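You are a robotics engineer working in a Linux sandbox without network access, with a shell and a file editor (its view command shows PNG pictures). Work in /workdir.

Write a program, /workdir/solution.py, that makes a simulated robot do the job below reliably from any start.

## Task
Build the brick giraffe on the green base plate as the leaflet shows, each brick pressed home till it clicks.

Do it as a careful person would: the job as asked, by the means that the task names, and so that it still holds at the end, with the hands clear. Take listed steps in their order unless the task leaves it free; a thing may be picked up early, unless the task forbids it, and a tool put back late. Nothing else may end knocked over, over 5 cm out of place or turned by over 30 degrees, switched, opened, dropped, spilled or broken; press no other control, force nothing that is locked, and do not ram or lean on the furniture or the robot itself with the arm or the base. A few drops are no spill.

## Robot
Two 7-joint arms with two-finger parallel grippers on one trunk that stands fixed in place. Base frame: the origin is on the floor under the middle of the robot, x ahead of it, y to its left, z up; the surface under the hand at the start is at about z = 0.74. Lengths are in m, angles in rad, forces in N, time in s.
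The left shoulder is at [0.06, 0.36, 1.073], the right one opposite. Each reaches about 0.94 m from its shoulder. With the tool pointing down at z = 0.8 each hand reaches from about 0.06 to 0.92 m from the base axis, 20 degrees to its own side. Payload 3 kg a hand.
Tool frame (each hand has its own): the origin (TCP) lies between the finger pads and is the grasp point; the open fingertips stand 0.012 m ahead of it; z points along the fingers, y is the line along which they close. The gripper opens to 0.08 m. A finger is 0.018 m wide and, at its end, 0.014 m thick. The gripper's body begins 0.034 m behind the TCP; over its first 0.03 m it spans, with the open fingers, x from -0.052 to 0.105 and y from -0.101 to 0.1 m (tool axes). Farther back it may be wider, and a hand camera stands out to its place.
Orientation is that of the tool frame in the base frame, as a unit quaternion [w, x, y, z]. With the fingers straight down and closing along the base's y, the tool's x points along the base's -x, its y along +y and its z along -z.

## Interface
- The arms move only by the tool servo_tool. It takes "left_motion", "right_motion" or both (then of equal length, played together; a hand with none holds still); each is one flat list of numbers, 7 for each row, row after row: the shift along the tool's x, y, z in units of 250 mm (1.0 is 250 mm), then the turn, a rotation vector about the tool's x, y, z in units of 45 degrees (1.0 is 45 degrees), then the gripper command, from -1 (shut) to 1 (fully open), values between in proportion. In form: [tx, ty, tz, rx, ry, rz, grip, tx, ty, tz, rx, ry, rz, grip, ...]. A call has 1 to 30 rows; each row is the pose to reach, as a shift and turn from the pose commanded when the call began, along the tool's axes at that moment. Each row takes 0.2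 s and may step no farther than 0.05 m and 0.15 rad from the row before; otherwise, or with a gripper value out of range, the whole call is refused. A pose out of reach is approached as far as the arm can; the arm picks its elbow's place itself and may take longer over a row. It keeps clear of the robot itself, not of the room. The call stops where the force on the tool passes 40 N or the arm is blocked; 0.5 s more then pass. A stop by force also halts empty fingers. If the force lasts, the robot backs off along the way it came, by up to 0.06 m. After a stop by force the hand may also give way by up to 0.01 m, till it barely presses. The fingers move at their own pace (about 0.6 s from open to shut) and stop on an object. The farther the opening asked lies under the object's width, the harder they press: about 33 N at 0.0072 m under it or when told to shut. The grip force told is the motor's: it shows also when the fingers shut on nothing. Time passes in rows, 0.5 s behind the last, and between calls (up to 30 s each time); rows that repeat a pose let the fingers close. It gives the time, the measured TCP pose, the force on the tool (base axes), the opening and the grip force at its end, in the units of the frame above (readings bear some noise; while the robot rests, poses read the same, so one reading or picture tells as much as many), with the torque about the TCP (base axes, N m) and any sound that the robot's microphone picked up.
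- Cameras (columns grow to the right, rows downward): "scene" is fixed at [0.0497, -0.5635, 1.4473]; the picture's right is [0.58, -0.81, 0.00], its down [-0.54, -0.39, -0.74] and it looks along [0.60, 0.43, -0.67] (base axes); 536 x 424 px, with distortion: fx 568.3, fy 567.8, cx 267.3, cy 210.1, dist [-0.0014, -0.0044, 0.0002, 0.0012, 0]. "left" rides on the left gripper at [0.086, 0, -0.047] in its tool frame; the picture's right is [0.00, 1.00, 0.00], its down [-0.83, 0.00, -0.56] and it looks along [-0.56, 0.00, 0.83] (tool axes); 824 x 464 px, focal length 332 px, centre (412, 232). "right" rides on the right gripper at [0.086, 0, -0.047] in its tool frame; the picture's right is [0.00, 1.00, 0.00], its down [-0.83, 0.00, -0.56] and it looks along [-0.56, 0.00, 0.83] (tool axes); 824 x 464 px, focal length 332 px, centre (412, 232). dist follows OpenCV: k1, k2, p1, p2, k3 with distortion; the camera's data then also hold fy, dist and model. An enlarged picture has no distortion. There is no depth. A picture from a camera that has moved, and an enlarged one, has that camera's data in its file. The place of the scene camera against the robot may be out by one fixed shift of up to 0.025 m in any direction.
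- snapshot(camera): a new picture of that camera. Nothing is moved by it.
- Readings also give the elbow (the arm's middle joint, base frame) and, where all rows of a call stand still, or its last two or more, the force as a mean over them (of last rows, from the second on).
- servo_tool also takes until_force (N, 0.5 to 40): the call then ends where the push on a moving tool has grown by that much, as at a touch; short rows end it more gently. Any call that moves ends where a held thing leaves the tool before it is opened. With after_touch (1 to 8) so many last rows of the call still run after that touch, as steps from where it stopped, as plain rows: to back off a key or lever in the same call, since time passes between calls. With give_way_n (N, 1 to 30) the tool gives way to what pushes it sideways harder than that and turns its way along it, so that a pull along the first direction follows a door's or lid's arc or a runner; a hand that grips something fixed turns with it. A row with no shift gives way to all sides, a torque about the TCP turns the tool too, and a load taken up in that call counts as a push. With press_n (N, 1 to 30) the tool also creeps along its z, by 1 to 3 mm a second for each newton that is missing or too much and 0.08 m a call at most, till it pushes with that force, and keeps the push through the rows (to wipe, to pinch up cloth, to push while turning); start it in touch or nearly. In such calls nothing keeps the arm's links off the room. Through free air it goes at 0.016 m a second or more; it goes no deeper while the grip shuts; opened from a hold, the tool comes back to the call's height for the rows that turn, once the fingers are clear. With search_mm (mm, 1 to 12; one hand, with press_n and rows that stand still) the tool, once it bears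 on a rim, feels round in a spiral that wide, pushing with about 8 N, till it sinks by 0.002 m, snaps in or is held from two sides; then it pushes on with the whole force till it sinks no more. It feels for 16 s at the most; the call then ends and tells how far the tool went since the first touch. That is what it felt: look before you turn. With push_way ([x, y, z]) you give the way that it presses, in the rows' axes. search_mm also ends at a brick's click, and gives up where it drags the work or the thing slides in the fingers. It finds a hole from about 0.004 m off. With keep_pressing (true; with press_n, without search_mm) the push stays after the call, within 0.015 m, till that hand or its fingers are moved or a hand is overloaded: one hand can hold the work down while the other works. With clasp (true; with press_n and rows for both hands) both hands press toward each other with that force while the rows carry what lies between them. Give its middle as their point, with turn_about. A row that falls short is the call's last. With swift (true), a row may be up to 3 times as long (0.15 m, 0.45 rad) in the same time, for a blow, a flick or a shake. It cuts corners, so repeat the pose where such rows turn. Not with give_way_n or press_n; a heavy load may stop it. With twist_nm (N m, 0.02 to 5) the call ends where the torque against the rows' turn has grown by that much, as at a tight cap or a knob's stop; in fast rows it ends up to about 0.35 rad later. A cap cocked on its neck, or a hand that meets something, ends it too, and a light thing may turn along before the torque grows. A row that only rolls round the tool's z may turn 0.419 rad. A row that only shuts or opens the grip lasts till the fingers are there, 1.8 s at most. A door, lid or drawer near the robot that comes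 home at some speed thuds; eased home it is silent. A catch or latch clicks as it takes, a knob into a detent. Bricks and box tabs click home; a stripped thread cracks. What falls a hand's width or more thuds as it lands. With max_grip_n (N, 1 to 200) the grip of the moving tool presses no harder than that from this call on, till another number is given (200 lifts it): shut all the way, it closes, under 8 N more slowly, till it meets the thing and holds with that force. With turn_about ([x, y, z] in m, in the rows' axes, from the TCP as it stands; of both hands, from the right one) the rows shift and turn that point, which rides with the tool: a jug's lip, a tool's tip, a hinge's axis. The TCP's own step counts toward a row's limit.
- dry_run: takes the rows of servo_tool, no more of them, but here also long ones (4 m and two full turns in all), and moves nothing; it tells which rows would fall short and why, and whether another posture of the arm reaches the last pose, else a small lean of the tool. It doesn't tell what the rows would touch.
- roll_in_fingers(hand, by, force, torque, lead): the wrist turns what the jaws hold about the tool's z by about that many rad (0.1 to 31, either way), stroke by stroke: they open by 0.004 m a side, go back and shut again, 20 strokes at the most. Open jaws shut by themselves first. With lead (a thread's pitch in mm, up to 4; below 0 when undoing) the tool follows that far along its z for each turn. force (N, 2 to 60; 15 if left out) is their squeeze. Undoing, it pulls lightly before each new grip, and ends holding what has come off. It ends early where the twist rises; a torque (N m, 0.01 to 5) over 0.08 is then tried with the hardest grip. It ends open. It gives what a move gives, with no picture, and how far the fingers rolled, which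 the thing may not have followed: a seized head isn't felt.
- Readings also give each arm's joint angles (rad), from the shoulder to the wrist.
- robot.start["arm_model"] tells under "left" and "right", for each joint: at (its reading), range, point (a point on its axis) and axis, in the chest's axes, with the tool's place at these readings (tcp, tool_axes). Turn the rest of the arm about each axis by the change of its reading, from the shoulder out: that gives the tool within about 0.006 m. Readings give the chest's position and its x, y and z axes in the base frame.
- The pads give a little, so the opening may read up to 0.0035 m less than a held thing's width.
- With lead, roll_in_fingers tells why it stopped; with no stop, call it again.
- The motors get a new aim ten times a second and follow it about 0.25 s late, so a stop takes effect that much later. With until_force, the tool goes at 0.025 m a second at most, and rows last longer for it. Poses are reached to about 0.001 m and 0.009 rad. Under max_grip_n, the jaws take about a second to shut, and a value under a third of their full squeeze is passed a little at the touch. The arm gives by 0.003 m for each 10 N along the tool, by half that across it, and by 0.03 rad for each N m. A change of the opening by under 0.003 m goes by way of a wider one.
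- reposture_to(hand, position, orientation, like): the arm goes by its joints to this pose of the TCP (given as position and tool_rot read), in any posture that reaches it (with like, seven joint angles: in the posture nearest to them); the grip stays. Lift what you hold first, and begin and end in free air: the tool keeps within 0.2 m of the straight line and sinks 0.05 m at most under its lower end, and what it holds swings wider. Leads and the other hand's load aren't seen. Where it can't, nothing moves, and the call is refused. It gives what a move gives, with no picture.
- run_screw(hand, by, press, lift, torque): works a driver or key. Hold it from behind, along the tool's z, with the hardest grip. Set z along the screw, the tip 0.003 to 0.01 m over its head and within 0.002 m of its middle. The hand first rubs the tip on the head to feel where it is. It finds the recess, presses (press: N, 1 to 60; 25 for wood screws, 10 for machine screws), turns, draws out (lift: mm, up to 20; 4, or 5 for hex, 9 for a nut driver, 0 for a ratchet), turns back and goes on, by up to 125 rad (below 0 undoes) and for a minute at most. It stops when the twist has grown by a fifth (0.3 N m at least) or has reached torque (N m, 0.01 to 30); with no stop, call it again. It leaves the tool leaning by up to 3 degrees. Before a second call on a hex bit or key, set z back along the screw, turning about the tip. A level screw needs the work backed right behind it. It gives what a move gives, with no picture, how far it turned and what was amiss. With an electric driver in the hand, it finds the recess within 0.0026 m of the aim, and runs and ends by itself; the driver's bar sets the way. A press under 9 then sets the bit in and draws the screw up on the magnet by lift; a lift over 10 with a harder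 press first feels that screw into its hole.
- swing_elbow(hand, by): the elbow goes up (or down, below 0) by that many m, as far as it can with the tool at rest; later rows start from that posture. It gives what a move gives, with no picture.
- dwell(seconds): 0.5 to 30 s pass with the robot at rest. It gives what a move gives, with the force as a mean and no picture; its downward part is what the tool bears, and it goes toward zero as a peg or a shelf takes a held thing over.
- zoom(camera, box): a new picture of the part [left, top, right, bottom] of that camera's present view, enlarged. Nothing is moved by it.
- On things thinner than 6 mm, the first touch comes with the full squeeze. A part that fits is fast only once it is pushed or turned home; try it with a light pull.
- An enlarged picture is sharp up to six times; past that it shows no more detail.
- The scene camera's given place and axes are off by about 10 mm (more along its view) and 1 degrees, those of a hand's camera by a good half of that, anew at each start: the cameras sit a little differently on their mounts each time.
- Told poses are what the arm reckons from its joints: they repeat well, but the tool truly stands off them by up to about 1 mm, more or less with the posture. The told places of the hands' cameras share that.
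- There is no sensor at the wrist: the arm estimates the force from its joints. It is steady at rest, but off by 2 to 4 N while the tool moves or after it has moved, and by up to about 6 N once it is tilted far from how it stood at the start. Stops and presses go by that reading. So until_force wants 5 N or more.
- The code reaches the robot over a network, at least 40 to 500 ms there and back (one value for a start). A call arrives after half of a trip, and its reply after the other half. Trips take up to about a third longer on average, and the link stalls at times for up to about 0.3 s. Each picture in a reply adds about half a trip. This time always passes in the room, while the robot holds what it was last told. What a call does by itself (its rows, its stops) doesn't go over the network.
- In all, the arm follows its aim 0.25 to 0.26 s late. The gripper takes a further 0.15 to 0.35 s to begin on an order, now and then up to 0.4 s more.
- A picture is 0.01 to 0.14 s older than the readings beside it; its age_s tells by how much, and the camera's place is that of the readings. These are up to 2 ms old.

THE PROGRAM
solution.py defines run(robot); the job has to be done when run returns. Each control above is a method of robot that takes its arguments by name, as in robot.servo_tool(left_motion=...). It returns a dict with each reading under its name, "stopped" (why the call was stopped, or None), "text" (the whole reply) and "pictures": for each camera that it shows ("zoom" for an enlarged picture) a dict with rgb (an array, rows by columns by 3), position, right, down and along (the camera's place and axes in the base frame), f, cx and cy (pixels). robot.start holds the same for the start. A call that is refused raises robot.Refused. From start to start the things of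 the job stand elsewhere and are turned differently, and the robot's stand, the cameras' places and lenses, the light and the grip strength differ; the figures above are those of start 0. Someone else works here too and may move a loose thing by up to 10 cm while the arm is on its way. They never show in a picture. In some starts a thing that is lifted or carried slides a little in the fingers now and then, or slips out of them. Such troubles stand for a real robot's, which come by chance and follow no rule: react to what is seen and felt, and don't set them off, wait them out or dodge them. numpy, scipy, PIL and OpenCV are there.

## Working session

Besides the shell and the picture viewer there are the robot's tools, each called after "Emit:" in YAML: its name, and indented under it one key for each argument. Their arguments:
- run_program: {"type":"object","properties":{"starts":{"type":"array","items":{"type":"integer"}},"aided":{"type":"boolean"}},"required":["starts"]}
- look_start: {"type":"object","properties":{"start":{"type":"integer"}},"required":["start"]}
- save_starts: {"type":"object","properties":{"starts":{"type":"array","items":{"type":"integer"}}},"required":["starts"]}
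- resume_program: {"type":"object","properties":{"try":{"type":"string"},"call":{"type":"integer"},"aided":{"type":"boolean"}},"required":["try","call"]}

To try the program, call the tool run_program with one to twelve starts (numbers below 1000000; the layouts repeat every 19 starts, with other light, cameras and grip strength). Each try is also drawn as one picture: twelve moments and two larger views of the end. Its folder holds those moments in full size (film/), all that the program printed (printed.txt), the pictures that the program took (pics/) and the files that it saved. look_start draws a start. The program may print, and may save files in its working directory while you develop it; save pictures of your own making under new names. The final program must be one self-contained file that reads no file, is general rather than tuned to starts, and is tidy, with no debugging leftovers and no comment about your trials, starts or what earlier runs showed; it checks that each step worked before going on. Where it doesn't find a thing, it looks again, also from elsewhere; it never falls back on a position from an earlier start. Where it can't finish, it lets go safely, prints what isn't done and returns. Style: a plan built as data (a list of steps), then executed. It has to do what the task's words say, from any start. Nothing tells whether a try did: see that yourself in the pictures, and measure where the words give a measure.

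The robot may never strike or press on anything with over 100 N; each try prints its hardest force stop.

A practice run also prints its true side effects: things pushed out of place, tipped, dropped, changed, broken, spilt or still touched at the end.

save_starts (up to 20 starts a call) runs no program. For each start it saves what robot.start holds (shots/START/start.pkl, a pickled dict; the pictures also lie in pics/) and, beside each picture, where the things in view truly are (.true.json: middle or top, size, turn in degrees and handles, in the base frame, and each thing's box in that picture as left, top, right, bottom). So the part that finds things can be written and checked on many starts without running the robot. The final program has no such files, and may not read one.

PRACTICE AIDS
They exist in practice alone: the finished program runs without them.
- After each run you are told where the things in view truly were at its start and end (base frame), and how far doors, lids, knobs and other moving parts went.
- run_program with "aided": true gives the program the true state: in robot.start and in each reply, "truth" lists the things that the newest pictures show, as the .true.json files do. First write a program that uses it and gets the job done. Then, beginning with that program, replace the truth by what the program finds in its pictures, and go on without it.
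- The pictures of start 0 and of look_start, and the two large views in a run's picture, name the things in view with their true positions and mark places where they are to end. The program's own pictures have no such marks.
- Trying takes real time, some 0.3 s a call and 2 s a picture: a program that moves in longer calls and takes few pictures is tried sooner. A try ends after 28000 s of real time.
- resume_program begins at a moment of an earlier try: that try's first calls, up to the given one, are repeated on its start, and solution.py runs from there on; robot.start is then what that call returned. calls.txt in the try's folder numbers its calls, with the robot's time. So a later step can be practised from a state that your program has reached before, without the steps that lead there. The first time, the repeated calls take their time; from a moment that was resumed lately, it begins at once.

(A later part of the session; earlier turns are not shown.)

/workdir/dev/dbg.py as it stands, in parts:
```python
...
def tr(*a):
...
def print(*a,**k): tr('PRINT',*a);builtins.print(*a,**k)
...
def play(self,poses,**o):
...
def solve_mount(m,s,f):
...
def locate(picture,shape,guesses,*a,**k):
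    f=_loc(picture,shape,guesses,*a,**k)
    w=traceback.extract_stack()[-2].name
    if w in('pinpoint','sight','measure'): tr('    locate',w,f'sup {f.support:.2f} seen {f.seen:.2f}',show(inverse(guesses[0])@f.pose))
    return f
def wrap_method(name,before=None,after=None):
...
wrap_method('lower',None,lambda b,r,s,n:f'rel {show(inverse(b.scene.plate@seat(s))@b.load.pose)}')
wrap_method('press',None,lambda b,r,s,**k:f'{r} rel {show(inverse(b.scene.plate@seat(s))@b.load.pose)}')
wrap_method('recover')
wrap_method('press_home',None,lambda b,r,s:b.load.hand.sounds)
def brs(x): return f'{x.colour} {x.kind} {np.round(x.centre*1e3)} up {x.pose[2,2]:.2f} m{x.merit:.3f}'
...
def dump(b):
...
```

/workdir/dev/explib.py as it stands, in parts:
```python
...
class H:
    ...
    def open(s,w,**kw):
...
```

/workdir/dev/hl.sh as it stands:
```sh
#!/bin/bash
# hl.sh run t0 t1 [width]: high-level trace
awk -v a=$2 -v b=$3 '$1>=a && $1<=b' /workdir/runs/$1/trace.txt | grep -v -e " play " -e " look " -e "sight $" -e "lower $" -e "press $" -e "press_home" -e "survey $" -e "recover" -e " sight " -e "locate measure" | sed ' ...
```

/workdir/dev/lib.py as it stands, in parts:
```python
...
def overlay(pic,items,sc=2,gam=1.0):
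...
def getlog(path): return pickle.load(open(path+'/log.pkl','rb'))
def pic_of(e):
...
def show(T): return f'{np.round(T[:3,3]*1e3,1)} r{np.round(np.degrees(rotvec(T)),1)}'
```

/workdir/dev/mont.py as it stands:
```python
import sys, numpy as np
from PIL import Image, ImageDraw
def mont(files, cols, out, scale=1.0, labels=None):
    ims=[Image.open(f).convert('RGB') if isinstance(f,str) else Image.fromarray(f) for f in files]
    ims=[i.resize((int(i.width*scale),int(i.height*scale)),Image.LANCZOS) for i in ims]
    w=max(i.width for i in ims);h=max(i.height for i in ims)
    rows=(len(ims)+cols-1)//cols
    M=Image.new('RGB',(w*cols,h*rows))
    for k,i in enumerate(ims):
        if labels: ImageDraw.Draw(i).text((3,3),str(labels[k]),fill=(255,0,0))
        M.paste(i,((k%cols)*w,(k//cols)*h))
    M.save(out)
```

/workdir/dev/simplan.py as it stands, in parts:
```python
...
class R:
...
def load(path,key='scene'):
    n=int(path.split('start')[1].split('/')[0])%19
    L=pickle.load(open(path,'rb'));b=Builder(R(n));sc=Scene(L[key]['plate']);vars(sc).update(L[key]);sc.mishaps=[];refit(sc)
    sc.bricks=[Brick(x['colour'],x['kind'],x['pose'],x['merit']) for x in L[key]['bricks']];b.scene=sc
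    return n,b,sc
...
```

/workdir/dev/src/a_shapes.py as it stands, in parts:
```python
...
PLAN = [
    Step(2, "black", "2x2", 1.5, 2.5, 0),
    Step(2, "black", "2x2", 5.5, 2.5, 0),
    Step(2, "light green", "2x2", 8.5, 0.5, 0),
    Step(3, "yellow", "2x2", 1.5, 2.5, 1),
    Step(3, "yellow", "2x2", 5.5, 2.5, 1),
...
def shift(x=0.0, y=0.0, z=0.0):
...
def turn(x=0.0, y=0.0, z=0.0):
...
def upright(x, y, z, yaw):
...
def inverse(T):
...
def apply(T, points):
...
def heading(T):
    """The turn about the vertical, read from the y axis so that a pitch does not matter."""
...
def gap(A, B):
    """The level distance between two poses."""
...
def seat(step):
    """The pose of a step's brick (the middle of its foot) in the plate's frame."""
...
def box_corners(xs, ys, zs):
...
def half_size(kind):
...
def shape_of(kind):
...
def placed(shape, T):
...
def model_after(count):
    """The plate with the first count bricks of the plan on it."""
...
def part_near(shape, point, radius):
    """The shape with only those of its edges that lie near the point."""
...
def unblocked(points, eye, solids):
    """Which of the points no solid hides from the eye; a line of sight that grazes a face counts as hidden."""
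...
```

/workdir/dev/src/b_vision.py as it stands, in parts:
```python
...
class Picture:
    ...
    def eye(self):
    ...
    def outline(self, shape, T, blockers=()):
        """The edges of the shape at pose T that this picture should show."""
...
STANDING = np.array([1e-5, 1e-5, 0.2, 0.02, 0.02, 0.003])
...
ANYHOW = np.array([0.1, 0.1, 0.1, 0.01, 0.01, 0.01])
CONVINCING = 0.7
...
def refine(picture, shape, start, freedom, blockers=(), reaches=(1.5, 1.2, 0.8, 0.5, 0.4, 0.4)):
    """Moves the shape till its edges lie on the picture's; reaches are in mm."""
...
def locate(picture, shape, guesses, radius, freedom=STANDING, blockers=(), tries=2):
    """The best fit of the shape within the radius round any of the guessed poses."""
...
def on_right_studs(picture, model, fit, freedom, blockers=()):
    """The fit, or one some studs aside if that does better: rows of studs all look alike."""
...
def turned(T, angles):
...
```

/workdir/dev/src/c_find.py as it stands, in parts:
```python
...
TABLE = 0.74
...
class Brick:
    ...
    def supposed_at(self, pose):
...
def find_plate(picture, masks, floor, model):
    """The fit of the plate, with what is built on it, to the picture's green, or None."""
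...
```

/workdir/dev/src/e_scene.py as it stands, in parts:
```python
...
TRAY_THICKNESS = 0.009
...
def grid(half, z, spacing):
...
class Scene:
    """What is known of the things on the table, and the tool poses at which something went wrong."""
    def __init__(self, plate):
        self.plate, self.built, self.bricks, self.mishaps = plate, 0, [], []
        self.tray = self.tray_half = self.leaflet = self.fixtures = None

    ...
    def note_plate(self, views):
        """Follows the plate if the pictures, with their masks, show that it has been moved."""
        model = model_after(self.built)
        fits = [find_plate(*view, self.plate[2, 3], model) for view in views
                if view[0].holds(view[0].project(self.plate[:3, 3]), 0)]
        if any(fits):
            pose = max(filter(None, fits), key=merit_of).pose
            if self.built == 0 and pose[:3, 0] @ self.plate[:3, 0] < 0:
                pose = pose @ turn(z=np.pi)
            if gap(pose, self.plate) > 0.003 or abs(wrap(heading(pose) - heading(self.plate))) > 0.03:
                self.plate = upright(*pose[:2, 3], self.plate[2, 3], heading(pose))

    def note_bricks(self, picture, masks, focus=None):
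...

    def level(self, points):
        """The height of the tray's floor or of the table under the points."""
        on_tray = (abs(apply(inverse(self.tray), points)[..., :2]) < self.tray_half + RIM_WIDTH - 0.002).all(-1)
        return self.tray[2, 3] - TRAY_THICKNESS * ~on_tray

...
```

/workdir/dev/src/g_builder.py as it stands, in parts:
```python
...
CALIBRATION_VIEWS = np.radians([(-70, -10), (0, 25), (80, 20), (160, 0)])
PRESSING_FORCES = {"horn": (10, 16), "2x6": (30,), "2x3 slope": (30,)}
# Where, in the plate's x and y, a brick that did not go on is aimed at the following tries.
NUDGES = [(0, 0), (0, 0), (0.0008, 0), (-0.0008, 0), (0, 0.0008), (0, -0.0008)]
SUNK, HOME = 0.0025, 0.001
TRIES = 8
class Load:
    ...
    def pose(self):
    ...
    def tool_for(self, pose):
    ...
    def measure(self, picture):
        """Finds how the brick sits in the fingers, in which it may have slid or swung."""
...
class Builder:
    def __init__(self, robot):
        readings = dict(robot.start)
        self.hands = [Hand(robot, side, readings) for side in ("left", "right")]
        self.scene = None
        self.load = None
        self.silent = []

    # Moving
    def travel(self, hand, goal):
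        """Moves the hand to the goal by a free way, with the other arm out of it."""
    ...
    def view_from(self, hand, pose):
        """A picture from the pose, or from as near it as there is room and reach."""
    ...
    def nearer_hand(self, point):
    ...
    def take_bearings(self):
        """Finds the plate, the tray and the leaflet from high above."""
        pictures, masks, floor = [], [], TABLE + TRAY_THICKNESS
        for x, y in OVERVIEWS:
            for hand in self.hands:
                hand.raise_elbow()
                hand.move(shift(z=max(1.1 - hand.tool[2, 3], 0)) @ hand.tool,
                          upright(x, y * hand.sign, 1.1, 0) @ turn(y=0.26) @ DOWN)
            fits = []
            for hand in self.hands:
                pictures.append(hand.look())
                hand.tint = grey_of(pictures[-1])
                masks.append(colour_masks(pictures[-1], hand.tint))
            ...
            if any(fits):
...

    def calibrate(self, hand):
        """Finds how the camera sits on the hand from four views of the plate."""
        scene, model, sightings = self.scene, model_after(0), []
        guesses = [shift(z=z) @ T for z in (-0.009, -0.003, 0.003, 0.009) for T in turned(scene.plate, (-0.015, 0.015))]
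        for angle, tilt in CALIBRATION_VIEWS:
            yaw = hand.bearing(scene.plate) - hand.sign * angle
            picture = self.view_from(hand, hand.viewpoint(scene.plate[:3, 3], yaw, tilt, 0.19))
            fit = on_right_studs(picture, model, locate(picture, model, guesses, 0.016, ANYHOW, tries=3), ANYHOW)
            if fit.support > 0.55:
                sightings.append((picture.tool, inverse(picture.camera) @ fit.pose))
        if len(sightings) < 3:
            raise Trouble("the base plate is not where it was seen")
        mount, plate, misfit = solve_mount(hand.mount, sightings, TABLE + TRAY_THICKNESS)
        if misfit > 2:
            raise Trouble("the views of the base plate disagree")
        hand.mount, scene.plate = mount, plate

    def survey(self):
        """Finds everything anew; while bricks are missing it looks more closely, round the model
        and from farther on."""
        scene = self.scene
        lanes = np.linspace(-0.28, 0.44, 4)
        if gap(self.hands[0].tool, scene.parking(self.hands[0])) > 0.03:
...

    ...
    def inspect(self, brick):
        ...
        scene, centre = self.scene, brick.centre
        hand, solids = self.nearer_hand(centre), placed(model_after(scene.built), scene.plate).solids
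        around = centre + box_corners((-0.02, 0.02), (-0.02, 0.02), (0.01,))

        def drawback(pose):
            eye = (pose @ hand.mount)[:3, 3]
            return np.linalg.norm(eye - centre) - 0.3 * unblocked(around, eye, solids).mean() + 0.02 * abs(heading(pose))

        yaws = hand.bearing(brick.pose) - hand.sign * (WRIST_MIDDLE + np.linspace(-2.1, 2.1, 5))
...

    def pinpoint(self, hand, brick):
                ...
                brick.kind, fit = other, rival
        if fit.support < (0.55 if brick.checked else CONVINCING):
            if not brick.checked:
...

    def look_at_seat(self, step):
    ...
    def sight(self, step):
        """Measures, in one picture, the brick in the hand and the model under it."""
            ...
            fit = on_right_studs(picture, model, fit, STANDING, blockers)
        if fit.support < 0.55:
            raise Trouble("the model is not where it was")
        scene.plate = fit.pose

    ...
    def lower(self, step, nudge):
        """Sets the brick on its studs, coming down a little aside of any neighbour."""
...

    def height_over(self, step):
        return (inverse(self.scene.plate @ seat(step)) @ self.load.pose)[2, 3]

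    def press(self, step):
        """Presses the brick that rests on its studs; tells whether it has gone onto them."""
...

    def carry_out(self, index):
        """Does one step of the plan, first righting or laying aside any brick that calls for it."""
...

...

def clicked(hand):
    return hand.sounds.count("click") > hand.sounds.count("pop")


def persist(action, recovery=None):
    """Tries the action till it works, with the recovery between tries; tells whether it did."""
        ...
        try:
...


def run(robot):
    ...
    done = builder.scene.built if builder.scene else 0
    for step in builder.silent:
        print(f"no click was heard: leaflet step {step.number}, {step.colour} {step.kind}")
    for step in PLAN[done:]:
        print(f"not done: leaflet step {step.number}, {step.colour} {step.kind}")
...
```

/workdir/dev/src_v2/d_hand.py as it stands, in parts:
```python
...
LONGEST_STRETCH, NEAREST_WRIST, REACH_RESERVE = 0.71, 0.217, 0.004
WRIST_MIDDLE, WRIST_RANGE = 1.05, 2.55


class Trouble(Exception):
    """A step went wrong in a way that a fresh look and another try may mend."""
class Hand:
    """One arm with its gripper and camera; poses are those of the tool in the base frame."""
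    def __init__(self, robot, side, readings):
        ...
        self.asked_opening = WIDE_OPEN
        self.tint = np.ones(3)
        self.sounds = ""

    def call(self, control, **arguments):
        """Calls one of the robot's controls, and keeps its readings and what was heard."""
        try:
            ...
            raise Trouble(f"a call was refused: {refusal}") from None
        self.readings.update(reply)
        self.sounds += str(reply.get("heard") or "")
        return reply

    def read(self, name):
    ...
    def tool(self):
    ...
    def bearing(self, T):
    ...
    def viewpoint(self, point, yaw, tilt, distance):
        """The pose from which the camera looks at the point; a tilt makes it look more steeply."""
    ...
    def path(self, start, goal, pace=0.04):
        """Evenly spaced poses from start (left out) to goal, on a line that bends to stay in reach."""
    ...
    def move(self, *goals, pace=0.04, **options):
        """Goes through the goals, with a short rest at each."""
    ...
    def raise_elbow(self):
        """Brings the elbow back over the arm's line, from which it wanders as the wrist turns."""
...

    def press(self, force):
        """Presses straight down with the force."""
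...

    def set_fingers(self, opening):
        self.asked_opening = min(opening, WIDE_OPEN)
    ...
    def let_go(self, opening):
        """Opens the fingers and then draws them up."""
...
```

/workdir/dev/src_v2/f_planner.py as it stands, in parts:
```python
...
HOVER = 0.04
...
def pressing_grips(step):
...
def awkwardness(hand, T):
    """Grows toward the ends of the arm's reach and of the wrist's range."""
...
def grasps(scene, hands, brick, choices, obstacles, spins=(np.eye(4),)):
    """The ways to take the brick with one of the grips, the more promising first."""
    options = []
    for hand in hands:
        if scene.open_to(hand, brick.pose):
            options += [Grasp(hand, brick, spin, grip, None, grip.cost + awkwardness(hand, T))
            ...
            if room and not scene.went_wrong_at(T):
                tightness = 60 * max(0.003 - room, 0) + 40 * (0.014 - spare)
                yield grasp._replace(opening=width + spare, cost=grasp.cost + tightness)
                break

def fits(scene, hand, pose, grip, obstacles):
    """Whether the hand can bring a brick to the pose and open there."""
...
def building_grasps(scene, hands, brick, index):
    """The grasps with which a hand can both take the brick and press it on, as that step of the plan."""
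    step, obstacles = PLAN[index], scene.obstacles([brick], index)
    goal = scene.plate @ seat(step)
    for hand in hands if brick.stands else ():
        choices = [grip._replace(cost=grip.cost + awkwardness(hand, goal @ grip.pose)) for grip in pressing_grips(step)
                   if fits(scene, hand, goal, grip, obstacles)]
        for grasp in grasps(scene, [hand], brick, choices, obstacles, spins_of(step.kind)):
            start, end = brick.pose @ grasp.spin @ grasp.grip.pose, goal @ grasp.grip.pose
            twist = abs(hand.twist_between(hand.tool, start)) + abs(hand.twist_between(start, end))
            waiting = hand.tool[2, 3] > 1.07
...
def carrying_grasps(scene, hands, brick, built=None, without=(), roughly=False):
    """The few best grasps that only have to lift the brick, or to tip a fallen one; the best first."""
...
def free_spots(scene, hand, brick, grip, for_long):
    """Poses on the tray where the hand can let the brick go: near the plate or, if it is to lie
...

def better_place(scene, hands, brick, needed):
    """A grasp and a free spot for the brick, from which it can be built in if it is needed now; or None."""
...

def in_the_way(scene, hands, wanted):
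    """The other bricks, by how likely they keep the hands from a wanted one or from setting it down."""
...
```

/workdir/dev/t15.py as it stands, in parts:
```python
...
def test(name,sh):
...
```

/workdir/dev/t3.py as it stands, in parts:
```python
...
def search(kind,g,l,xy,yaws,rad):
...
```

```bash
cd /workdir; cat > dev/presses.py <<'E'
import re,sys
lo=int(sys.argv[1])
for r in sys.argv[2:]:
    L=open(f'runs/{r}/trace.txt').read().split('\n');step=-1;net=0
    print('==',r)
    for k,l in enumerate(L):
        m=re.search(r'======== (\d+)',l)
        if m: step=int(m.group(1))
        h=l.split('HEARD')[1] if 'HEARD' in l else ''
        net+=h.count('click')-h.count('pop')
        if '-> lower' in l: low=re.sub(r'\s+',' ',l.split('rel')[1].split('r[')[0])
        if ('press_n' in l and step>=lo) or 'pop' in h or ('click' in h and 'press_n' not in l):
            m=re.search(r"play (\w) \d+ (\{.*?\})? ?\[(.*?)\].*tilt(\S+) err (\[.*?\]) F (\[.*?\]) op \S+ g (\S+)",l)
            print(re.sub(r'\s+',' ',f"{l.split()[0]} s{step} {m.group(1)} {(m.group(2) or '')[-3:-1]} low{low} err{m.group(5)} F{m.group(6)} {h} net{net}"))
    print('net',net)
E
python3 dev/presses.py 16 013_start24 013_start27 013_start31 013_start34 013_start36 013_start37
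```

```text
== 013_start24
594.6 s13 r 30 low [ 0.2 -0. 3.3] err[ 0.7 0.7 -4.6] F[-4.9 -3.3 28.7] click, pop, pop net12
599.4 s13 r low [ 0.2 -0. 3.3] err[ 0.2 0.2 -1.2] F[0.3 0.8 0.6] click, click net14
741.5 s16 r 20 low [ 0.2 -0.6 3. ] err[ 0.7 0.4 -3.1] F[-3.6 -0.5 19. ] click net17
789.9 s17 r 30 low [0.2 0.3 3.4] err[ 1.4 0.9 -4. ] F[-4.2 -2.5 29.3] click net18
809.0 s18 r 6 low [0.2 0.3 3.4] err[0.5 0.2 2. ] F[-2.3 -0.3 5.1] click net19
811.2 s18 r 10 low [ 0.2 -0.5 0.5] err[ 0.1 -0.1 -0.1] F[-0.9 1.8 10.4] net19
854.9 s19 r 10 low [ 0.2 -0.4 0.6] err[ 0.2 -0.5 -0.9] F[-0.1 -0.1 9.6] click net20
net 20
== 013_start27
611.0 s16 r 20 low [-0.2 0.3 3.8] err[ 0.7 0.1 -3. ] F[-3.6 -3.3 20.8] net16
613.3 s16 r 30 low [-0.2 0.3 3.8] err[0.3 0.2 0. ] F[-5.2 -4. 29.9] net16
615.6 s16 r low [-0.2 0.3 3.8] err[ 0.8 0.5 -1.1] F[-1.4 -1.2 -0.3] click net17
620.3 s16 r 30 low [-0.2 0.3 3.8] err[ 1.9 0.2 -1. ] F[-5.7 -3.7 28.6] net17
645.0 s17 r 30 low [0.1 0.3 3.9] err[ 1.5 0.4 -3.9] F[-5.4 -5. 28.3] click net18
666.7 s18 l 6 low [0.1 0.3 3.9] err[-0.5 0.1 1.8] F[-2.5 2.1 3.5] click net19
669.0 s18 l 10 low [-0.1 -0.3 0.3] err[ 0.1 -0.1 -0.3] F[-4.4 2.9 9.7] net19
693.3 s19 l 10 low [ 0.3 -0.3 1.4] err[ 0.2 0.1 -0.7] F[-0.7 2.6 9.5] click net20
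net 20
== 013_start31
859.9 s16 r 20 low [0.3 0.1 3.3] err[ 0.3 0.2 -3.3] F[-2.9 -3.5 19.4] net16
862.5 s16 r 30 low [0.3 0.1 3.3] err[ 0.9 0.1 -0.4] F[-6.2 -3.1 29.7] click net17
891.5 s17 r 30 low [ 0.6 -0.7 2.8] err[ 0.8 0.8 -3.6] F[-5.1 -4.1 29.4] net17
895.1 s17 r low [ 0.6 -0.7 2.8] err[1.1 0.4 0.6] F[-1.8 -1.2 0.1] click net18
900.7 s17 r 30 low [ 0.6 -0.7 2.8] err[ 2.1 0.6 -1. ] F[-6.2 -4.2 29.6] net18
923.6 s18 r 6 low [ 0.6 -0.7 2.8] err[0.3 0. 2.2] F[-2.1 -1.5 3.3] click net19
926.3 s18 r 10 low [ 0. -0.4 0.7] err[ 0. 0.1 -0.2] F[-1.4 -0.9 9.6] net19
979.1 s19 r 6 low [ 0. -0.4 0.7] err[ 0.1 -0.6 2.9] F[-3.4 -1.6 4.7] click net20
981.7 s19 r 10 low [-0.6 -0.2 1.4] err[0.5 0. 0. ] F[-4.3 -2. 9.7] net20
984.4 s19 r 16 low [-0.6 -0.2 1.4] err[-0.1 0. -0.1] F[-3.4 -2.6 15.4] net20
net 20
== 013_start34
563.1 s16 r 20 low [ 0.3 -0.3 4.3] err[ 0.9 0.9 -3.6] F[-4.3 -2.5 18.9] click net17
589.4 s17 r 30 low [0.5 0.1 3.7] err[ 1.8 1.2 -1. ] F[-1.6 -2.2 30.4] pop net16
591.4 s17 r low [0.5 0.1 3.7] err[ -2. -1.3 -16.3] F[-0.5 0.1 -0.7] click net17
601.1 s17 r 30 low [0.1 0.2 3. ] err[ 1.9 1.7 -9.3] F[-2.8 -3.7 26.7] click net18
623.1 s18 r 6 low [0.1 0.2 3. ] err[0.1 0.1 2.3] F[-0.8 -0.2 1. ] click net19
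625.5 s18 r 10 low [0.2 0.2 0.8] err[ 0.4 0.4 -0.1] F[-2.5 -1.5 9.8] net19
649.4 s19 r 10 low [0.3 0.7 5.9] err[ 0.3 0. -0.1] F[-1. -0.3 10.2] net19
660.8 s19 r 10 low [0.1 0.6 5.7] err[ 0.3 0.1 -0.2] F[-1.6 -0.5 10.9] net19
672.1 s19 r 10 low [ 1.2 -0.4 5.4] err[-0.1 0.6 -0.1] F[-0.4 -1.3 10. ] net19
683.7 s19 r 10 low [-0.8 0.3 5.4] err[0.4 0.8 0.1] F[-0.6 -2.9 10.7] net19
695.1 s19 r 10 low [0.8 1. 5.5] err[-0.2 0.7 -0.1] F[-1.6 -1.2 10. ] net19
706.7 s19 r 10 low [-0.2 -0.6 3.7] err[ 0.1 0.5 -1.9] F[-1.7 -1.9 10.9] net19
709.2 s19 r 16 low [-0.2 -0.6 3.7] err[ 0. 0.4 -0.2] F[-1.7 -0.7 14.1] click net20
net 20
== 013_start36
844.3 s16 r 20 low [-0.4 0.3 2.6] err[ 0.5 0.4 -3. ] F[-2.4 -4.5 18.7] click net17
868.2 s17 l 30 low [0.3 0.4 4.2] err[ 0.3 -0.6 -4.9] F[-1.4 3.9 29.5] click net18
889.7 s18 l 10 low [ 0.2 -0.5 4.2] err[ 0.3 -0.4 -0.1] F[-0.4 3.4 11.1] net18
899.5 s18 l 10 low [0.3 0.5 0.9] err[ 0.3 -0.3 -0.5] F[-2.7 3. 10.2] click net19
921.8 s19 l 10 low [ 0.4 -0. 4.8] err[ 0.5 -0.4 -0.1] F[-2.4 1.4 9.8] net19
932.0 s19 l 10 low [0.9 0.2 4.8] err[ 0.1 -0.1 -0.1] F[-1.3 2.7 9.6] net19
942.2 s19 l 10 low [0.9 0.4 4.8] err[ 0. -0.2 -0.1] F[0.8 1.8 8.6] net19
950.6 s19 l 6 low [0.9 0.4 4.8] err[-0.1 -0.7 2.1] F[1.2 1.4 1.1] click net20
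952.9 s19 l 10 low [-0.2 -0.1 0.6] err[ 0.1 -0.2 -0.2] F[1.5 2.9 9.8] net20
net 20
== 013_start37
1074.3 s16 r 20 low [ 0.6 -0. 4.3] err[ 0.8 0.4 -2.9] F[-3.7 0.8 19.9] net16
1076.5 s16 r 30 low [ 0.6 -0. 4.3] err[ 0.4 0.2 -0.5] F[-4. -0.4 29. ] click net17
1110.2 s17 r 30 low [-0. -0.1 3. ] err[ 0.8 0.8 -3.3] F[-3.5 0.7 30. ] click net18
1112.9 s17 r low [-0. -0.1 3. ] err[ -1.7 -0.9 -18.2] F[ 1.7 3. -0.6] pop net17
1158.8 s18 r 10 low [0.2 0.1 3.5] err[ 0.1 -0.1 -0.1] F[1.3 1.4 9.8] net17
1168.8 s18 r 10 low [ 0.6 -0. 3.8] err[-0.2 0. -0.9] F[1.2 0.9 8.6] net17
1235.1 s18 r 10 low [0.5 0.1 3.7] err[ 0.1 0.1 -0.2] F[ 2.3 0.6 10.6] net17
1243.0 s18 r 6 low [0.5 0.1 3.7] err[0.7 0.4 2. ] F[0.9 2.3 0.2] click net18
1245.2 s18 r 10 low [0.6 0.4 0.5] err[-0.1 0.1 -0.1] F[0.2 2. 8.8] pop, click net18
1258.4 s19 l low [0.6 0.4 0.5] err[0. 0. 0.] F[ 1.1 -0.2 -0.4] pop net17
net 17
```

```bash
cd /workdir; cat > dev/t28.py <<'E'
import sys,re;sys.path.insert(0,'dev')
from simplan import *
def vec(s): return np.array(s.split(),float)
rows=[]
for r in sorted(glob.glob('runs/01[23]_start*')):
    G=getlog(r);L=open(r+'/trace.txt').read().split('\n');prev=None;n=int(r.split('start')[1])%19
    st=pickle.load(open(f'shots/{n}/start.pkl','rb'))
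    for l in L:
        m=re.search(r'======== (\d+)',l)
        if m: step=int(m.group(1))
        if ' look ' in l: e=G['log'][int(l.split()[2])]
        m=re.search(r"play (\w) \d+ (\{.*?\})? ?\[(.*?)\].*tilt(\S+) err \[(.*?)\] F \[(.*?)\] op",l)
        if not m: continue
        cur=dict(h=m.group(1),p=vec(m.group(3)),err=vec(m.group(5)),F=vec(m.group(6)),o=m.group(2) or '')
        if 'press_n' in cur['o'] and 'until' in prev['o'] and "6" in prev['o'] and cur['F'][2]>15:
            side=e['hand'];A=st['arm_model'][side];q=np.array(e['joints'])
            # jacobian
            T=np.eye(4);ax=[];pt=[]
            for k in range(7):
                a=np.array(A['axis'][k]);p=np.array(A['point'][k]);ax.append(T[:3,:3]@a);pt.append(apply(T,p))
                T=T@shift(*p)@turn(*(a*(q[k]-A['at'][k])))@shift(*-p)
            tcp=apply(T,A['tcp']);J=np.array([np.r_[np.cross(a,tcp-p),a] for a,p in zip(ax,pt)]).T
            sh=np.array(A['point'][0])+st['chest position'];d=cur['p'][:2]/1e3-sh[:2];b=np.arctan2(d[1],d[0]);sg=1 if side=='left' else -1
            Rb=turn(z=b)[:2,:2]
            rows.append(dict(run=r[5:],step=step,sg=sg,J=J,F=cur['F']-base['F'],err=cur['err'],Rb=Rb,dist=np.linalg.norm(d),q=q,elbow=((np.array(e['elbow'])-sh)[:2]@Rb)[1]*sg))
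        if 'until' in cur['o'] and '9' in cur['o']: base=cur
        prev=cur
pickle.dump(rows,open('dev/press.pkl','wb'))
print(len(rows))
for lo,hi in((0,2),(3,7),(8,12),(13,17)):
  for dl,dh in((.3,.5),(.5,.6),(.6,.8)):
    x=[r for r in rows if lo<=r['step']<=hi and dl<r['dist']<=dh]
    if not x: continue
    f=np.array([r['F'][:2]@r['Rb']*[1,r['sg']]/r['F'][2] for r in x]);e=np.array([r['err'][:2]@r['Rb']*[1,r['sg']]/r['F'][2]*20 for r in x])
    print((lo,hi),(dl,dh),len(x),'F/Fz',f.mean(0),f.std(0),'drift/20N',e.mean(0),e.std(0),'elbow',np.mean([r['elbow'] for r in x]).round(3))
E
python3 dev/t28.py; for r in runs/013_start{24,27,31,34,36,37}; do awk '/========/{s=$4} /-> lower/{l=$0; sub(/.*rel/,"",l); sub(/ r\[.*/,"",l)} /-> press (True|False)/{ if ($4=="False") print s, l}' $r/trace.txt | tr -s ' ' | tr '\n' ';'; echo; done
```

```text
197
(0, 2) (0.3, 0.5) 5 F/Fz [-0.27  0.03] [0.06 0.05] drift/20N [ 0.29 -0.05] [0.17 0.07] elbow -0.03
(0, 2) (0.5, 0.6) 16 F/Fz [-0.33 -0.  ] [0.08 0.04] drift/20N [0.54 0.01] [0.25 0.16] elbow 0.018
(0, 2) (0.6, 0.8) 16 F/Fz [-0.32 -0.  ] [0.08 0.06] drift/20N [0.63 0.01] [0.31 0.15] elbow 0.003
(3, 7) (0.3, 0.5) 8 F/Fz [-0.3   0.03] [0.06 0.02] drift/20N [ 0.36 -0.02] [0.18 0.26] elbow -0.008
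(3, 7) (0.5, 0.6) 18 F/Fz [-0.37  0.  ] [0.07 0.04] drift/20N [ 0.47 -0.  ] [0.29 0.13] elbow 0.018
(3, 7) (0.6, 0.8) 31 F/Fz [-0.36  0.01] [0.07 0.05] drift/20N [ 0.58 -0.05] [0.27 0.15] elbow 0.022
(8, 12) (0.3, 0.5) 6 F/Fz [-0.27 -0.01] [0.09 0.07] drift/20N [0.44 0.09] [0.15 0.26] elbow -0.005
(8, 12) (0.5, 0.6) 14 F/Fz [-0.31 -0.  ] [0.1  0.06] drift/20N [ 0.5  -0.07] [0.27 0.21] elbow 0.016
(8, 12) (0.6, 0.8) 36 F/Fz [-0.33  0.01] [0.07 0.05] drift/20N [ 0.55 -0.04] [0.19 0.21] elbow 0.02
(13, 17) (0.3, 0.5) 2 F/Fz [-0.23  0.09] [0.04 0.03] drift/20N [0.47 0.01] [0.29 0.1 ] elbow 0.002
(13, 17) (0.5, 0.6) 12 F/Fz [-0.2  -0.01] [0.1  0.04] drift/20N [0.99 0.01] [0.41 0.28] elbow -0.001
(13, 17) (0.6, 0.8) 33 F/Fz [-0.23  0.02] [0.06 0.05] drift/20N [ 0.75 -0.05] [0.26 0.19] elbow 0.031
13 [0.9 0.3 4.8];14 [-0.6 -0.5 4.2];
8 [1.1 0.3 4.1];
14 [-0.3 -0.1 3.9];14 [ 0.6 -0.5 4. ];14 [ 0.8 -0.5 4.1];
17 [0.5 0.1 3.7];19 [0.3 0.7 5.9];19 [0.1 0.6 5.7];19 [ 1.2 -0.4 5.4];19 [-0.8 0.3 5.4];19 [0.8 1. 5.5];
1 [-0.7 0.1 3.4];11 [-0.2 -0.4 3.5];18 [ 0.2 -0.5 4.2];19 [ 0.4 -0. 4.8];19 [0.9 0.2 4.8];19 [0.9 0.4 4.8];
18 [0.2 0.1 3.5];18 [ 0.6 -0. 3.8];18 [0.5 0.1 3.7];19 [-0.3 0.2 6.3];
```

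```bash
cd /workdir; grep -E "sight $|locate sight| look .* f=6" runs/013_start37/trace.txt | awk '$1>1240' | grep -v "sight $" | cut -c1-110 | head -12; python3 - <<'E'
import sys;sys.path.insert(0,'dev')
from lib import *
from mont import mont
L=getlog('runs/013_start37');ids=[i for i,e in enumerate(L['log']) if 'sight' in e['where'] and e['scene']['built']>=18];print(ids)
ims=[]
for i in [ids[0],ids[5],ids[6],ids[-1]]:
    e=L['log'][i];p=pic_of(e);b=e['scene']['built'];st=PLAN[b];m=part_near(model_after(b),seat(st)[:3,3],.07);ld=placed(shape_of('horn'),e['tool']@e['load'][1])
    f=locate(p,m,[e['scene']['plate']],.006,STANDING,[ld.solids]);o=p.outline(m,f.pose,[ld.solids]);print(i,f.support,show(f.pose))
    ims.append(overlay(p,[(o.pixels,'')],1,.7))
mont(ims,2,'dev/m1.png',1)
E
```

```text
 1330.0     look 121 right f=656
 1330.0     locate sight sup 0.54 seen 0.41 [ 3.7  1.9 -0.6] r[-0.   0.   0.4]
 1380.3     look 127 right f=662
 1380.3     locate sight sup 0.57 seen 0.41 [ 3.7  2.5 -1.4] r[-0.   0.  -0.3]
 1387.9     look 128 right f=668
 1387.9     locate sight sup 0.54 seen 0.42 [ 0.1 -0.4  0.3] r[-0.   0.   0.1]
 1438.3     look 134 right f=662
 1438.3     locate sight sup 0.55 seen 0.41 [3.9 2.1 0.4] r[-0.   0.   0.1]
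 1490.3     look 141 right f=653
 1490.3     locate sight sup 0.53 seen 0.49 [3.8 2.2 0.5] r[-0.   0.   0.2]
 1541.7     look 147 right f=650
 1541.7     locate sight sup 0.52 seen 0.49 [3.9 2.6 0.2] r[-0.   0.  -0.1]
[103, 104, 105, 112, 113, 121, 127, 128, 134, 141, 147, 153, 159]
103 0.5516259649384718 [ 701.6 -139.   750.5] r[-0.   0.   2.1]
121 0.5434802389396992 [ 702.6 -137.6  748.6] r[-0.   0.   2.7]
127 0.5694038875674314 [ 702.5 -137.   747.8] r[-0.  0.  2.]
159 0.5150060849052844 [ 702.5 -137.6  748.2] r[-0.   0.   2.3]
```

View /workdir/dev/m1.png

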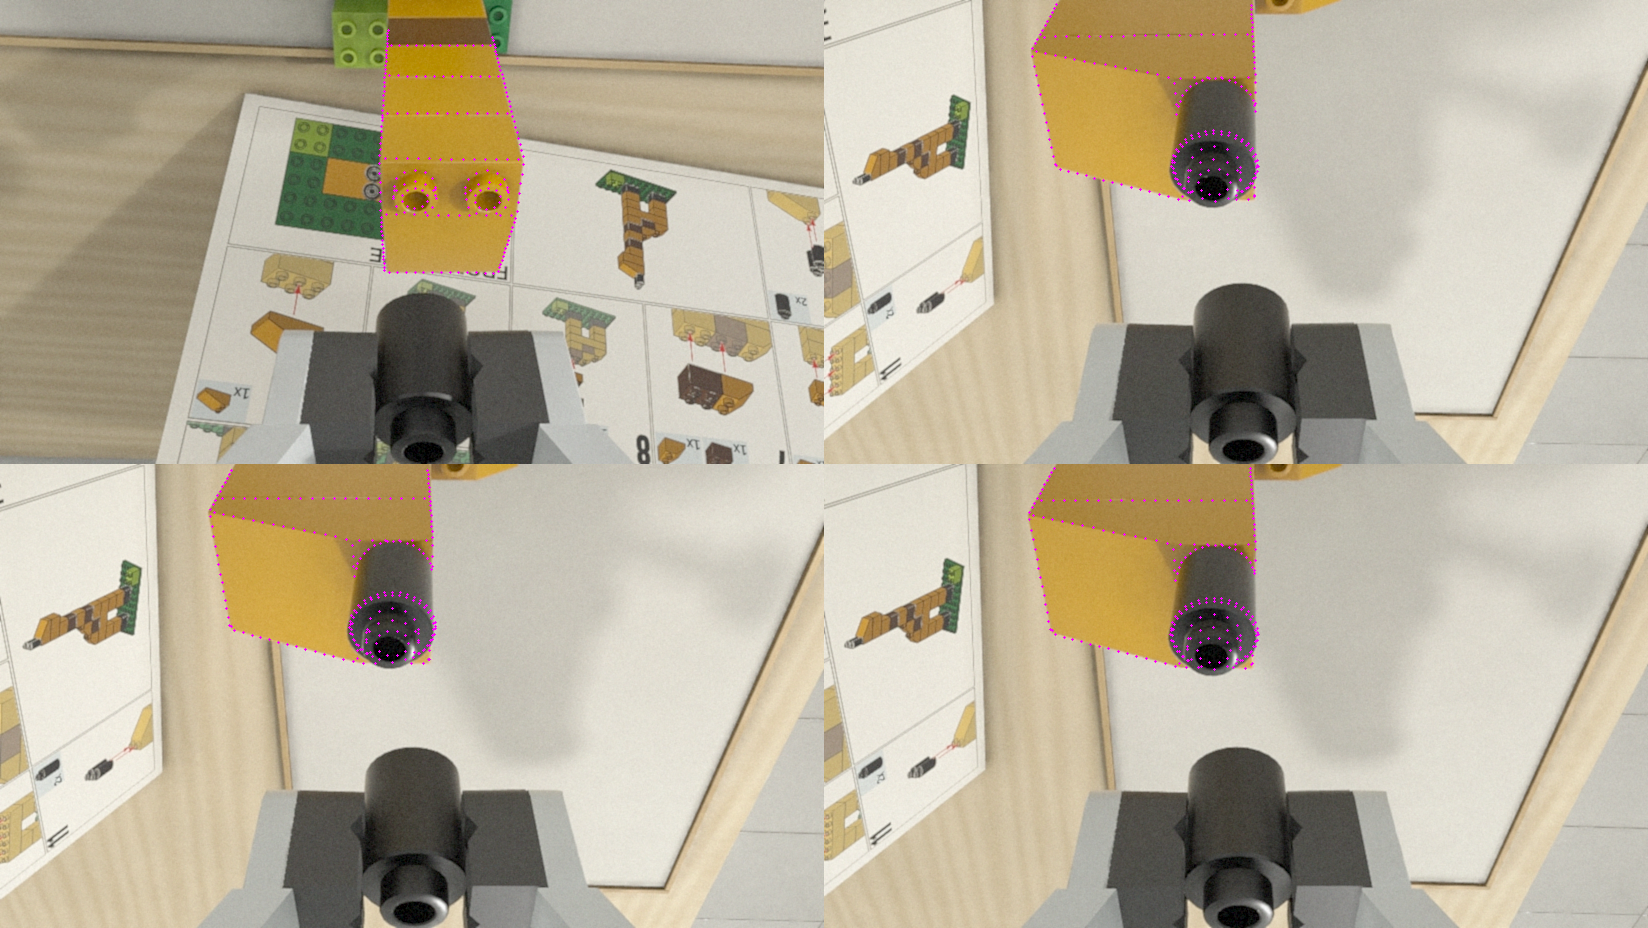

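```bash
cd /workdir; cat > dev/ed.py <<'E'
def sub(f,a,b):
    f={'A':'a_shapes','B':'b_vision','C':'c_find','D':'d_hand','S':'e_scene','P':'f_planner','G':'g_builder'}.get(f,f)
    f=f if '/' in f else f'/workdir/dev/src/{f}.py'
    s=open(f).read();assert s.count(a)==1,(f,a,s.count(a));open(f,'w').write(s.replace(a,b))
def between(f,a,b,new):
    f={'A':'a_shapes','B':'b_vision','C':'c_find','D':'d_hand','S':'e_scene','P':'f_planner','G':'g_builder'}[f];f=f'/workdir/dev/src/{f}.py'
    s=open(f).read();assert s.count(a)==1,(a,s.count(a));i=s.index(a);j=s.index(b,i+1);open(f,'w').write(s[:i]+new+s[j:])
E
python3 - <<'E'
import sys;sys.path.insert(0,'dev')
from ed import *
# hand
sub('D','''WRIST_MIDDLE, WRIST_RANGE = 1.05, 2.55
''','''WRIST_MIDDLE, WRIST_RANGE = 1.05, 2.55
# How far the arm gives, in m for each N that it presses down: upward, and away from the shoulder.
GIVE_UPWARD, GIVE_OUTWARD = 0.0003, 0.00007
''')
sub('D','''        self.tint = np.ones(3)
        self.sounds = ""
''','''        self.tint = np.ones(3)
''')
sub('D','''        """Calls one of the robot's controls, and keeps its readings and what was heard."""''','''        """Calls one of the robot's controls, keeps its readings and counts the joints heard to close."""''')
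sub('D','''        self.readings.update(reply)
        self.sounds += str(reply.get("heard") or "")
''','''        heard = str(reply.get("heard") or "")
        self.readings.update(reply, clicks=self.readings["clicks"] + heard.count("click") - heard.count("pop"))
''')
between('D','    def press(self, force):','    def set_fingers','''    def press(self, force, travel=0.0):
        """Presses down with the force; the push leans toward the shoulder, so that the arm's give
        does not shove the work aside."""
        lean = GIVE_OUTWARD * force / (GIVE_UPWARD * force + travel)
        way = apply(turn(z=self.bearing(self.tool)), (-lean, 0, -1)) @ self.tool[:3, :3]
        self.play([self.tool] * 8, press_n=force, push_way=[float(v) for v in way / np.linalg.norm(way)])

''')
# scene
sub('S','''        self.plate, self.built, self.bricks, self.mishaps = plate, 0, [], []
''','''        self.plate, self.floor, self.built, self.bricks, self.mishaps = plate, plate[2, 3], 0, [], []
''')
sub('S','''find_plate(*view, self.plate[2, 3], model)''','''find_plate(*view, self.floor, model)''')
sub('S','''                self.plate = upright(*pose[:2, 3], self.plate[2, 3], heading(pose))
''','''                self.plate = pose
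        self.plate = upright(*self.plate[:2, 3], self.floor, heading(self.plate))
''')
sub('S','''    def level(self, points):''','''    def in_view(self, hand, T, points, built=None):
        """The share of the points that the model leaves in view of the hand's camera at T."""
        model = model_after(self.built if built is None else built)
        eye = apply(inverse(self.plate) @ T, hand.mount[:3, 3])
        return unblocked(apply(inverse(self.plate), points), eye, model.solids).mean()

    def level(self, points):''')
# planner
sub('P','''                tightness = 60 * max(0.003 - room, 0) + 40 * (0.014 - spare)
                yield grasp._replace(opening=width + spare, cost=grasp.cost + tightness)''','''                tightness = 60 * max(0.003 - room, 0) + 40 * (0.014 - spare)
                hidden = 1 - scene.in_view(grasp.hand, shift(z=0.03) @ T, top)
                yield grasp._replace(opening=width + spare, cost=grasp.cost + tightness + hidden)''')
sub('P','''    options = []
    for hand in hands:
        if scene.open_to''','''    options, top = [], brick.centre + box_corners((-0.01, 0.01), (-0.01, 0.01), (0.01,))
    for hand in hands:
        if scene.open_to''')
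sub('P','''    goal = scene.plate @ seat(step)
    for hand in hands if brick.stands else ():
        choices = [grip._replace(cost=grip.cost + awkwardness(hand, goal @ grip.pose)) for grip in pressing_grips(step)
                   if fits(scene, hand, goal, grip, obstacles)]
''','''    goal = scene.plate @ seat(step)
    studs = apply(goal, grid(half_size(step.kind) / 2, 0.005, 1))
    for hand in hands if brick.stands else ():
        choices = [grip._replace(cost=grip.cost + awkwardness(hand, goal @ grip.pose)
                                 + 1 - scene.in_view(hand, shift(z=HOVER) @ goal @ grip.pose, studs, index))
                   for grip in pressing_grips(step) if fits(scene, hand, goal, grip, obstacles)]
''')
between('P','def better_place','def in_the_way','''def surely(test, brick, spot):
    """Whether the test holds for the brick at the spot, even if it comes to lie a little off it."""
    for x, y, angle in ((0, 0, 0), (0.003, 0, 0.04), (-0.003, 0, -0.04), (0, 0.003, -0.04), (0, -0.003, 0.04)):
        with brick.supposed_at(shift(x, y) @ turned(spot, [angle])[0]):
            if not test():
                return False
    return True


def better_place(scene, hands, brick, needed):
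    """A grasp and a free spot for the brick, from which it can be built in if it is needed now; or None."""
    for roughly in (False, True):
        for_long = roughly or not (needed and brick.stands)

        def serves():
            if roughly:
                return carrying_grasps(scene, hands, brick)
            return for_long or any(building_grasps(scene, hands, brick, scene.built))

        options = [grasp for hand in hands for grasp in carrying_grasps(scene, [hand], brick, roughly=roughly)[:2]]
        for grasp in sorted(options, key=lambda option: option.cost):
            for spot in islice(free_spots(scene, grasp.hand, brick, grasp.grip, for_long), 300):
                if gap(spot, brick.pose) >= brick.stands * (0.08 if for_long else 0.02) and surely(serves, brick, spot):
                    return grasp, spot
        if options and brick.stands:
            break
    return None


''')
# builder
sub('G','''SUNK, HOME = 0.0025, 0.001''','''# Heights over its seat: a brick that is on its studs lies lower, and one that rests on them no higher.
SUNK, RESTING = 0.003, 0.006''')
sub('G','''NUDGES = [(0, 0), (0, 0), (0.0008, 0), (-0.0008, 0), (0, 0.0008), (0, -0.0008)]''','''NUDGES = 0.0007 * np.array([(0, 0), (0, 0), (1, 0), (-1, 0), (0, 1), (0, -1), (1, 1), (-1, -1), (1, -1), (-1, 1)])''')
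sub('G','''        readings = dict(robot.start)
        self.hands = [Hand(robot, side, readings) for side in ("left", "right")]
        self.scene = None
        self.load = None
        self.silent = []
''','''        self.readings = dict(robot.start, clicks=0)
        self.hands = [Hand(robot, side, self.readings) for side in ("left", "right")]
        self.scene = None
        self.load = None
        self.given_up = 0
''')
sub('G','''            for hand in self.hands:
                hand.raise_elbow()
                hand.move(shift''','''            for hand in sorted(self.hands, key=lambda hand: hand.sign * hand.tool[1, 3]):
                hand.raise_elbow()
                hand.move(shift''')
between('G','    def calibrate(self, hand):','    def survey','''    def calibrate(self, hand):
        """Finds how the camera sits on the hand from four views of the plate; each view is fitted
        once more where all of them together put the plate."""
        scene, model, views = self.scene, model_after(0), []
        guesses = [shift(z=z) @ T for z in (-0.009, -0.003, 0.003, 0.009) for T in turned(scene.plate, (-0.015, 0.015))]
        for angle, tilt in CALIBRATION_VIEWS:
            yaw = hand.bearing(scene.plate) - hand.sign * angle
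            picture = self.view_from(hand, hand.viewpoint(scene.plate[:3, 3], yaw, tilt, 0.19))
            fit = on_right_studs(picture, model, locate(picture, model, guesses, 0.016, ANYHOW, tries=3), ANYHOW)
            views.append((picture, fit))
        for _ in range(2):
            sightings = [(picture.tool, inverse(picture.camera) @ fit.pose) for picture, fit in views if fit.support > 0.5]
            if len(sightings) < 3:
                raise Trouble("the base plate is not where it was seen")
            mount, plate, misfit = solve_mount(hand.mount, sightings, TABLE + TRAY_THICKNESS)
            views = [(picture, refine(picture, model, picture.camera @ inverse(picture.tool @ mount) @ plate, ANYHOW))
                     for picture, _ in views]
        if misfit > 2:
            raise Trouble("the views of the base plate disagree")
        hand.mount, scene.plate, scene.floor = mount, plate, plate[2, 3]

''')
sub('G','''        hand, solids = self.nearer_hand(centre), placed(model_after(scene.built), scene.plate).solids
        around = centre + box_corners((-0.02, 0.02), (-0.02, 0.02), (0.01,))

        def drawback(pose):
            eye = (pose @ hand.mount)[:3, 3]
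            return np.linalg.norm(eye - centre) - 0.3 * unblocked(around, eye, solids).mean() + 0.02 * abs(heading(pose))
''','''        hand, around = self.nearer_hand(centre), centre + box_corners((-0.02, 0.02), (-0.02, 0.02), (0.01,))

        def drawback(pose):
            distance = np.linalg.norm((pose @ hand.mount)[:3, 3] - centre)
            return distance - 0.3 * scene.in_view(hand, pose, around) + 0.02 * abs(heading(pose))
''')
sub('G','''(0.55 if brick.checked else CONVINCING)''','''(0.5 if brick.checked else 0.6)''')
sub('G','''        if fit.support < 0.55:
            raise Trouble("the model is not where it was")''','''        if fit.support < 0.42:
            raise Trouble("the model is not where it was")''')
between('G','    def height_over(self, step):','    def carry_out','''    def height_over(self, step, anew=False):
        """How high the brick in the hand is over its seat; anew, after a look at how it sits in the fingers."""
        if anew:
            with contextlib.suppress(Trouble):
                self.load.measure(self.look_at_seat(step))
        return (inverse(self.scene.plate @ seat(step)) @ self.load.pose)[2, 3]

    def loose_joints(self):
        """How many of the bricks that are built in have not been heard to click and stay."""
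        return self.scene.built - self.readings["clicks"]

    def set_on(self, step, nudge):
        """Lowers the brick and presses it; tells whether it has gone onto its studs."""
        hand, clicks = self.load.hand, self.readings["clicks"]
        self.lower(step, nudge)
        if self.height_over(step, anew=self.height_over(step) > RESTING - 0.001) < RESTING:
            for force in PRESSING_FORCES.get(step.kind, (20, 30)):
                hand.press(force, travel=np.clip(self.height_over(step), 0, SUNK))
                if self.readings["clicks"] > clicks or self.height_over(step) > SUNK:
                    break
        return self.height_over(step, anew=self.readings["clicks"] <= clicks or self.height_over(step) > SUNK) < SUNK

    def press_home(self, step):
        """Lets the brick go; while a joint is loose, it is gripped and pressed again, amid and toward its ends."""
        load, hand = self.load, self.load.hand
        self.load, opening = None, load.grip.width + 0.012
        length = np.clip(half_size(step.kind)[0] - 0.016, 0, 0.032)
        hand.let_go(opening)
        for x in (0, length, -length):
            if self.loose_joints() <= self.given_up:
                break
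            goal = self.scene.plate @ seat(step) @ shift(x) @ load.grip.pose
            if not hand.move(shift(z=0.02) @ goal, goal, pace=0.011, until_force=9)["stopped"]:
                hand.set_fingers(0)
                hand.press(16 if step.kind == "horn" else 30)
            hand.let_go(opening)
        self.given_up = self.loose_joints()

    def build_in(self, step):
        scene, load = self.scene, self.load
        for nudge in NUDGES:
            self.travel(load.hand, shift(z=HOVER) @ load.tool_for(scene.plate @ seat(step)))
            self.sight(step)
            self.given_up = min(self.given_up, self.loose_joints())
            if self.set_on(step, nudge):
                scene.built += 1
                self.press_home(step)
                return
            load.hand.move(shift(z=0.03) @ load.hand.tool, pace=0.01)
        raise Trouble("the brick does not go onto its studs")

''')
between('G','def clicked(hand):','def persist','')
sub('G','''    for step in builder.silent:
        print(f"no click was heard: leaflet step {step.number}, {step.colour} {step.kind}")
''','''    if done and builder.loose_joints() > 0:
        print(f"not done: {builder.loose_joints()} of the joints did not click home")
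''')
sub('/workdir/dev/dbg.py',"wrap_method('press',None,lambda b,r,s,**k:","wrap_method('set_on',None,lambda b,r,s,n:")
sub('/workdir/dev/dbg.py',"lambda b,r,s:b.load.hand.sounds","lambda b,r,s:f'loose {b.loose_joints()}'")
sub('/workdir/dev/dbg.py',"    if w in('pinpoint','sight','measure'): tr(","    if w in('pinpoint','sight','measure') and not (w=='pinpoint' and len(guesses)==1): tr(")
sub('/workdir/dev/simplan.py',"sc=Scene(L[key]['plate']);vars(sc).update(L[key])","sc=Scene(L[key]['plate']);vars(sc).update(L[key])")
E
sed -i 's/-e "press \$"/-e "set_on $"/' dev/hl.sh
cat > dev/t27.py <<'E'
import sys;sys.path.insert(0,'dev')
from simplan import *
for r,ids in (('013_start35',range(2,6)),('013_start36',range(6,10)),('013_start31',range(6,10))):
    L=getlog('runs/'+r);n=int(r[9:])%19;b=Builder(R(n));E=[L['log'][i] for i in ids];h=b.hands[E[0]['hand']=='right'];h.mount=E[0]['mount']
    b.scene=Scene(E[0]['scene']['plate']);it=iter(E);b.view_from=lambda *a:pic_of(next(it))
    import lib;old=lib.__dict__.setdefault('_sm',solve_mount)
    def sm(*a):
        x=old(*a);print(r,len(a[1]),show(x[0]),show(x[1]),round(x[2],2));return x
    lib.solve_mount=sm;b.calibrate(h)
E
export OMP_NUM_THREADS=1 OPENBLAS_NUM_THREADS=1; python3 dev/t27.py; python3 dev/simplan.py runs/013_start{21,24,27,31,34,36,37}/log.pkl | cut -c1-260
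```

```text
013_start35 4 [ 82.4  -1.8 -35.5] r[-26.6 -26.2  86.6] [568.6 134.5 748.7] r[0.  0.  3.5] 2.61
013_start35 4 [ 82.3  -1.5 -35.4] r[-26.5 -26.3  86.8] [568.6 134.4 748.7] r[0.  0.  3.4] 0.61
013_start36 4 [ 79.9  -5.9 -49.8] r[-27.  -27.3  86.6] [456.6 -98.2 746.8] r[ 0.   0.  92.1] 3.38
013_start36 4 [ 80.3  -5.6 -51.6] r[-27.  -27.2  87.2] [456.9 -98.3 748.2] r[ 0.   0.  91.5] 0.71
013_start31 4 [ 83.7   2.2 -53.5] r[-26.9 -26.7  87.2] [ 707.7 -148.7  747.8] r[ 0.   0.  91.1] 0.88
013_start31 4 [ 83.7   2.2 -53.5] r[-26.9 -26.7  87.2] [ 707.7 -148.7  747.8] r[ 0.   0.  91.1] 0.88
2 R R R (r 2x2 slope ) R R Rh22 R L L L L R (r 2x2 slope ) L L R L (r 2x3 p11) R (r 2x3 slope h26) L L L 9.4
5 R (r 2x2 p11) R R R R (r 2x2 p21) Rh22 (l 2x2 h26p21) Rh22 (l 2x6 ) R (l 2x2 p11) R R (l 2x2 slope ) R (l horn p11) R (l 2x2 slope ) R (l 2x2 ) R (l 2x2 p11) R (l 2x2 ) R (r 2x3 ) R (l 2x3 slope ) Rh22 R (l horn ) R 18.8
8 R R R (l 2x2 slope ) (r 2x3 slope ) R R Rh22 R (l 2x6 ) L L L L R (l 2x2 slope h16p11) R L L L R R L L 9.9
12 R R R (r 2x3 slope ) R R R (r 2x2 p21) Rh22 (l 2x6 ) R (l 2x2 ) (r horn p11) R R (l 2x2 slope p21) Rh22 R (l 2x2 slope h26) R (r 2x2 h26) R (l 2x2 ) R (l 2x2 ) R R Rh22n R (l horn ) R 14.4
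15 L R (r 2x2 p11) R R L L L L R R L L L L L R R R R L 7.2
17 R R (r 2x2 p32) R (l 2x6 ) L (l 2x3 slope ) (r 2x2 ) R R R L L L L R (l 2x2 slope ) R R (l 2x2 p21) L L R L L L 14.1
18 R R R R R R R (l 2x6 h22n) R (l 2x2 ) R R L (l 2x2 ) R (l 2x2 slope ) R (l 2x2 ) R (l 2x2 ) R (l 2x2 ) R (l 2x3 p11) R R (l horn ) R (l horn ) Rh22 19.9
```

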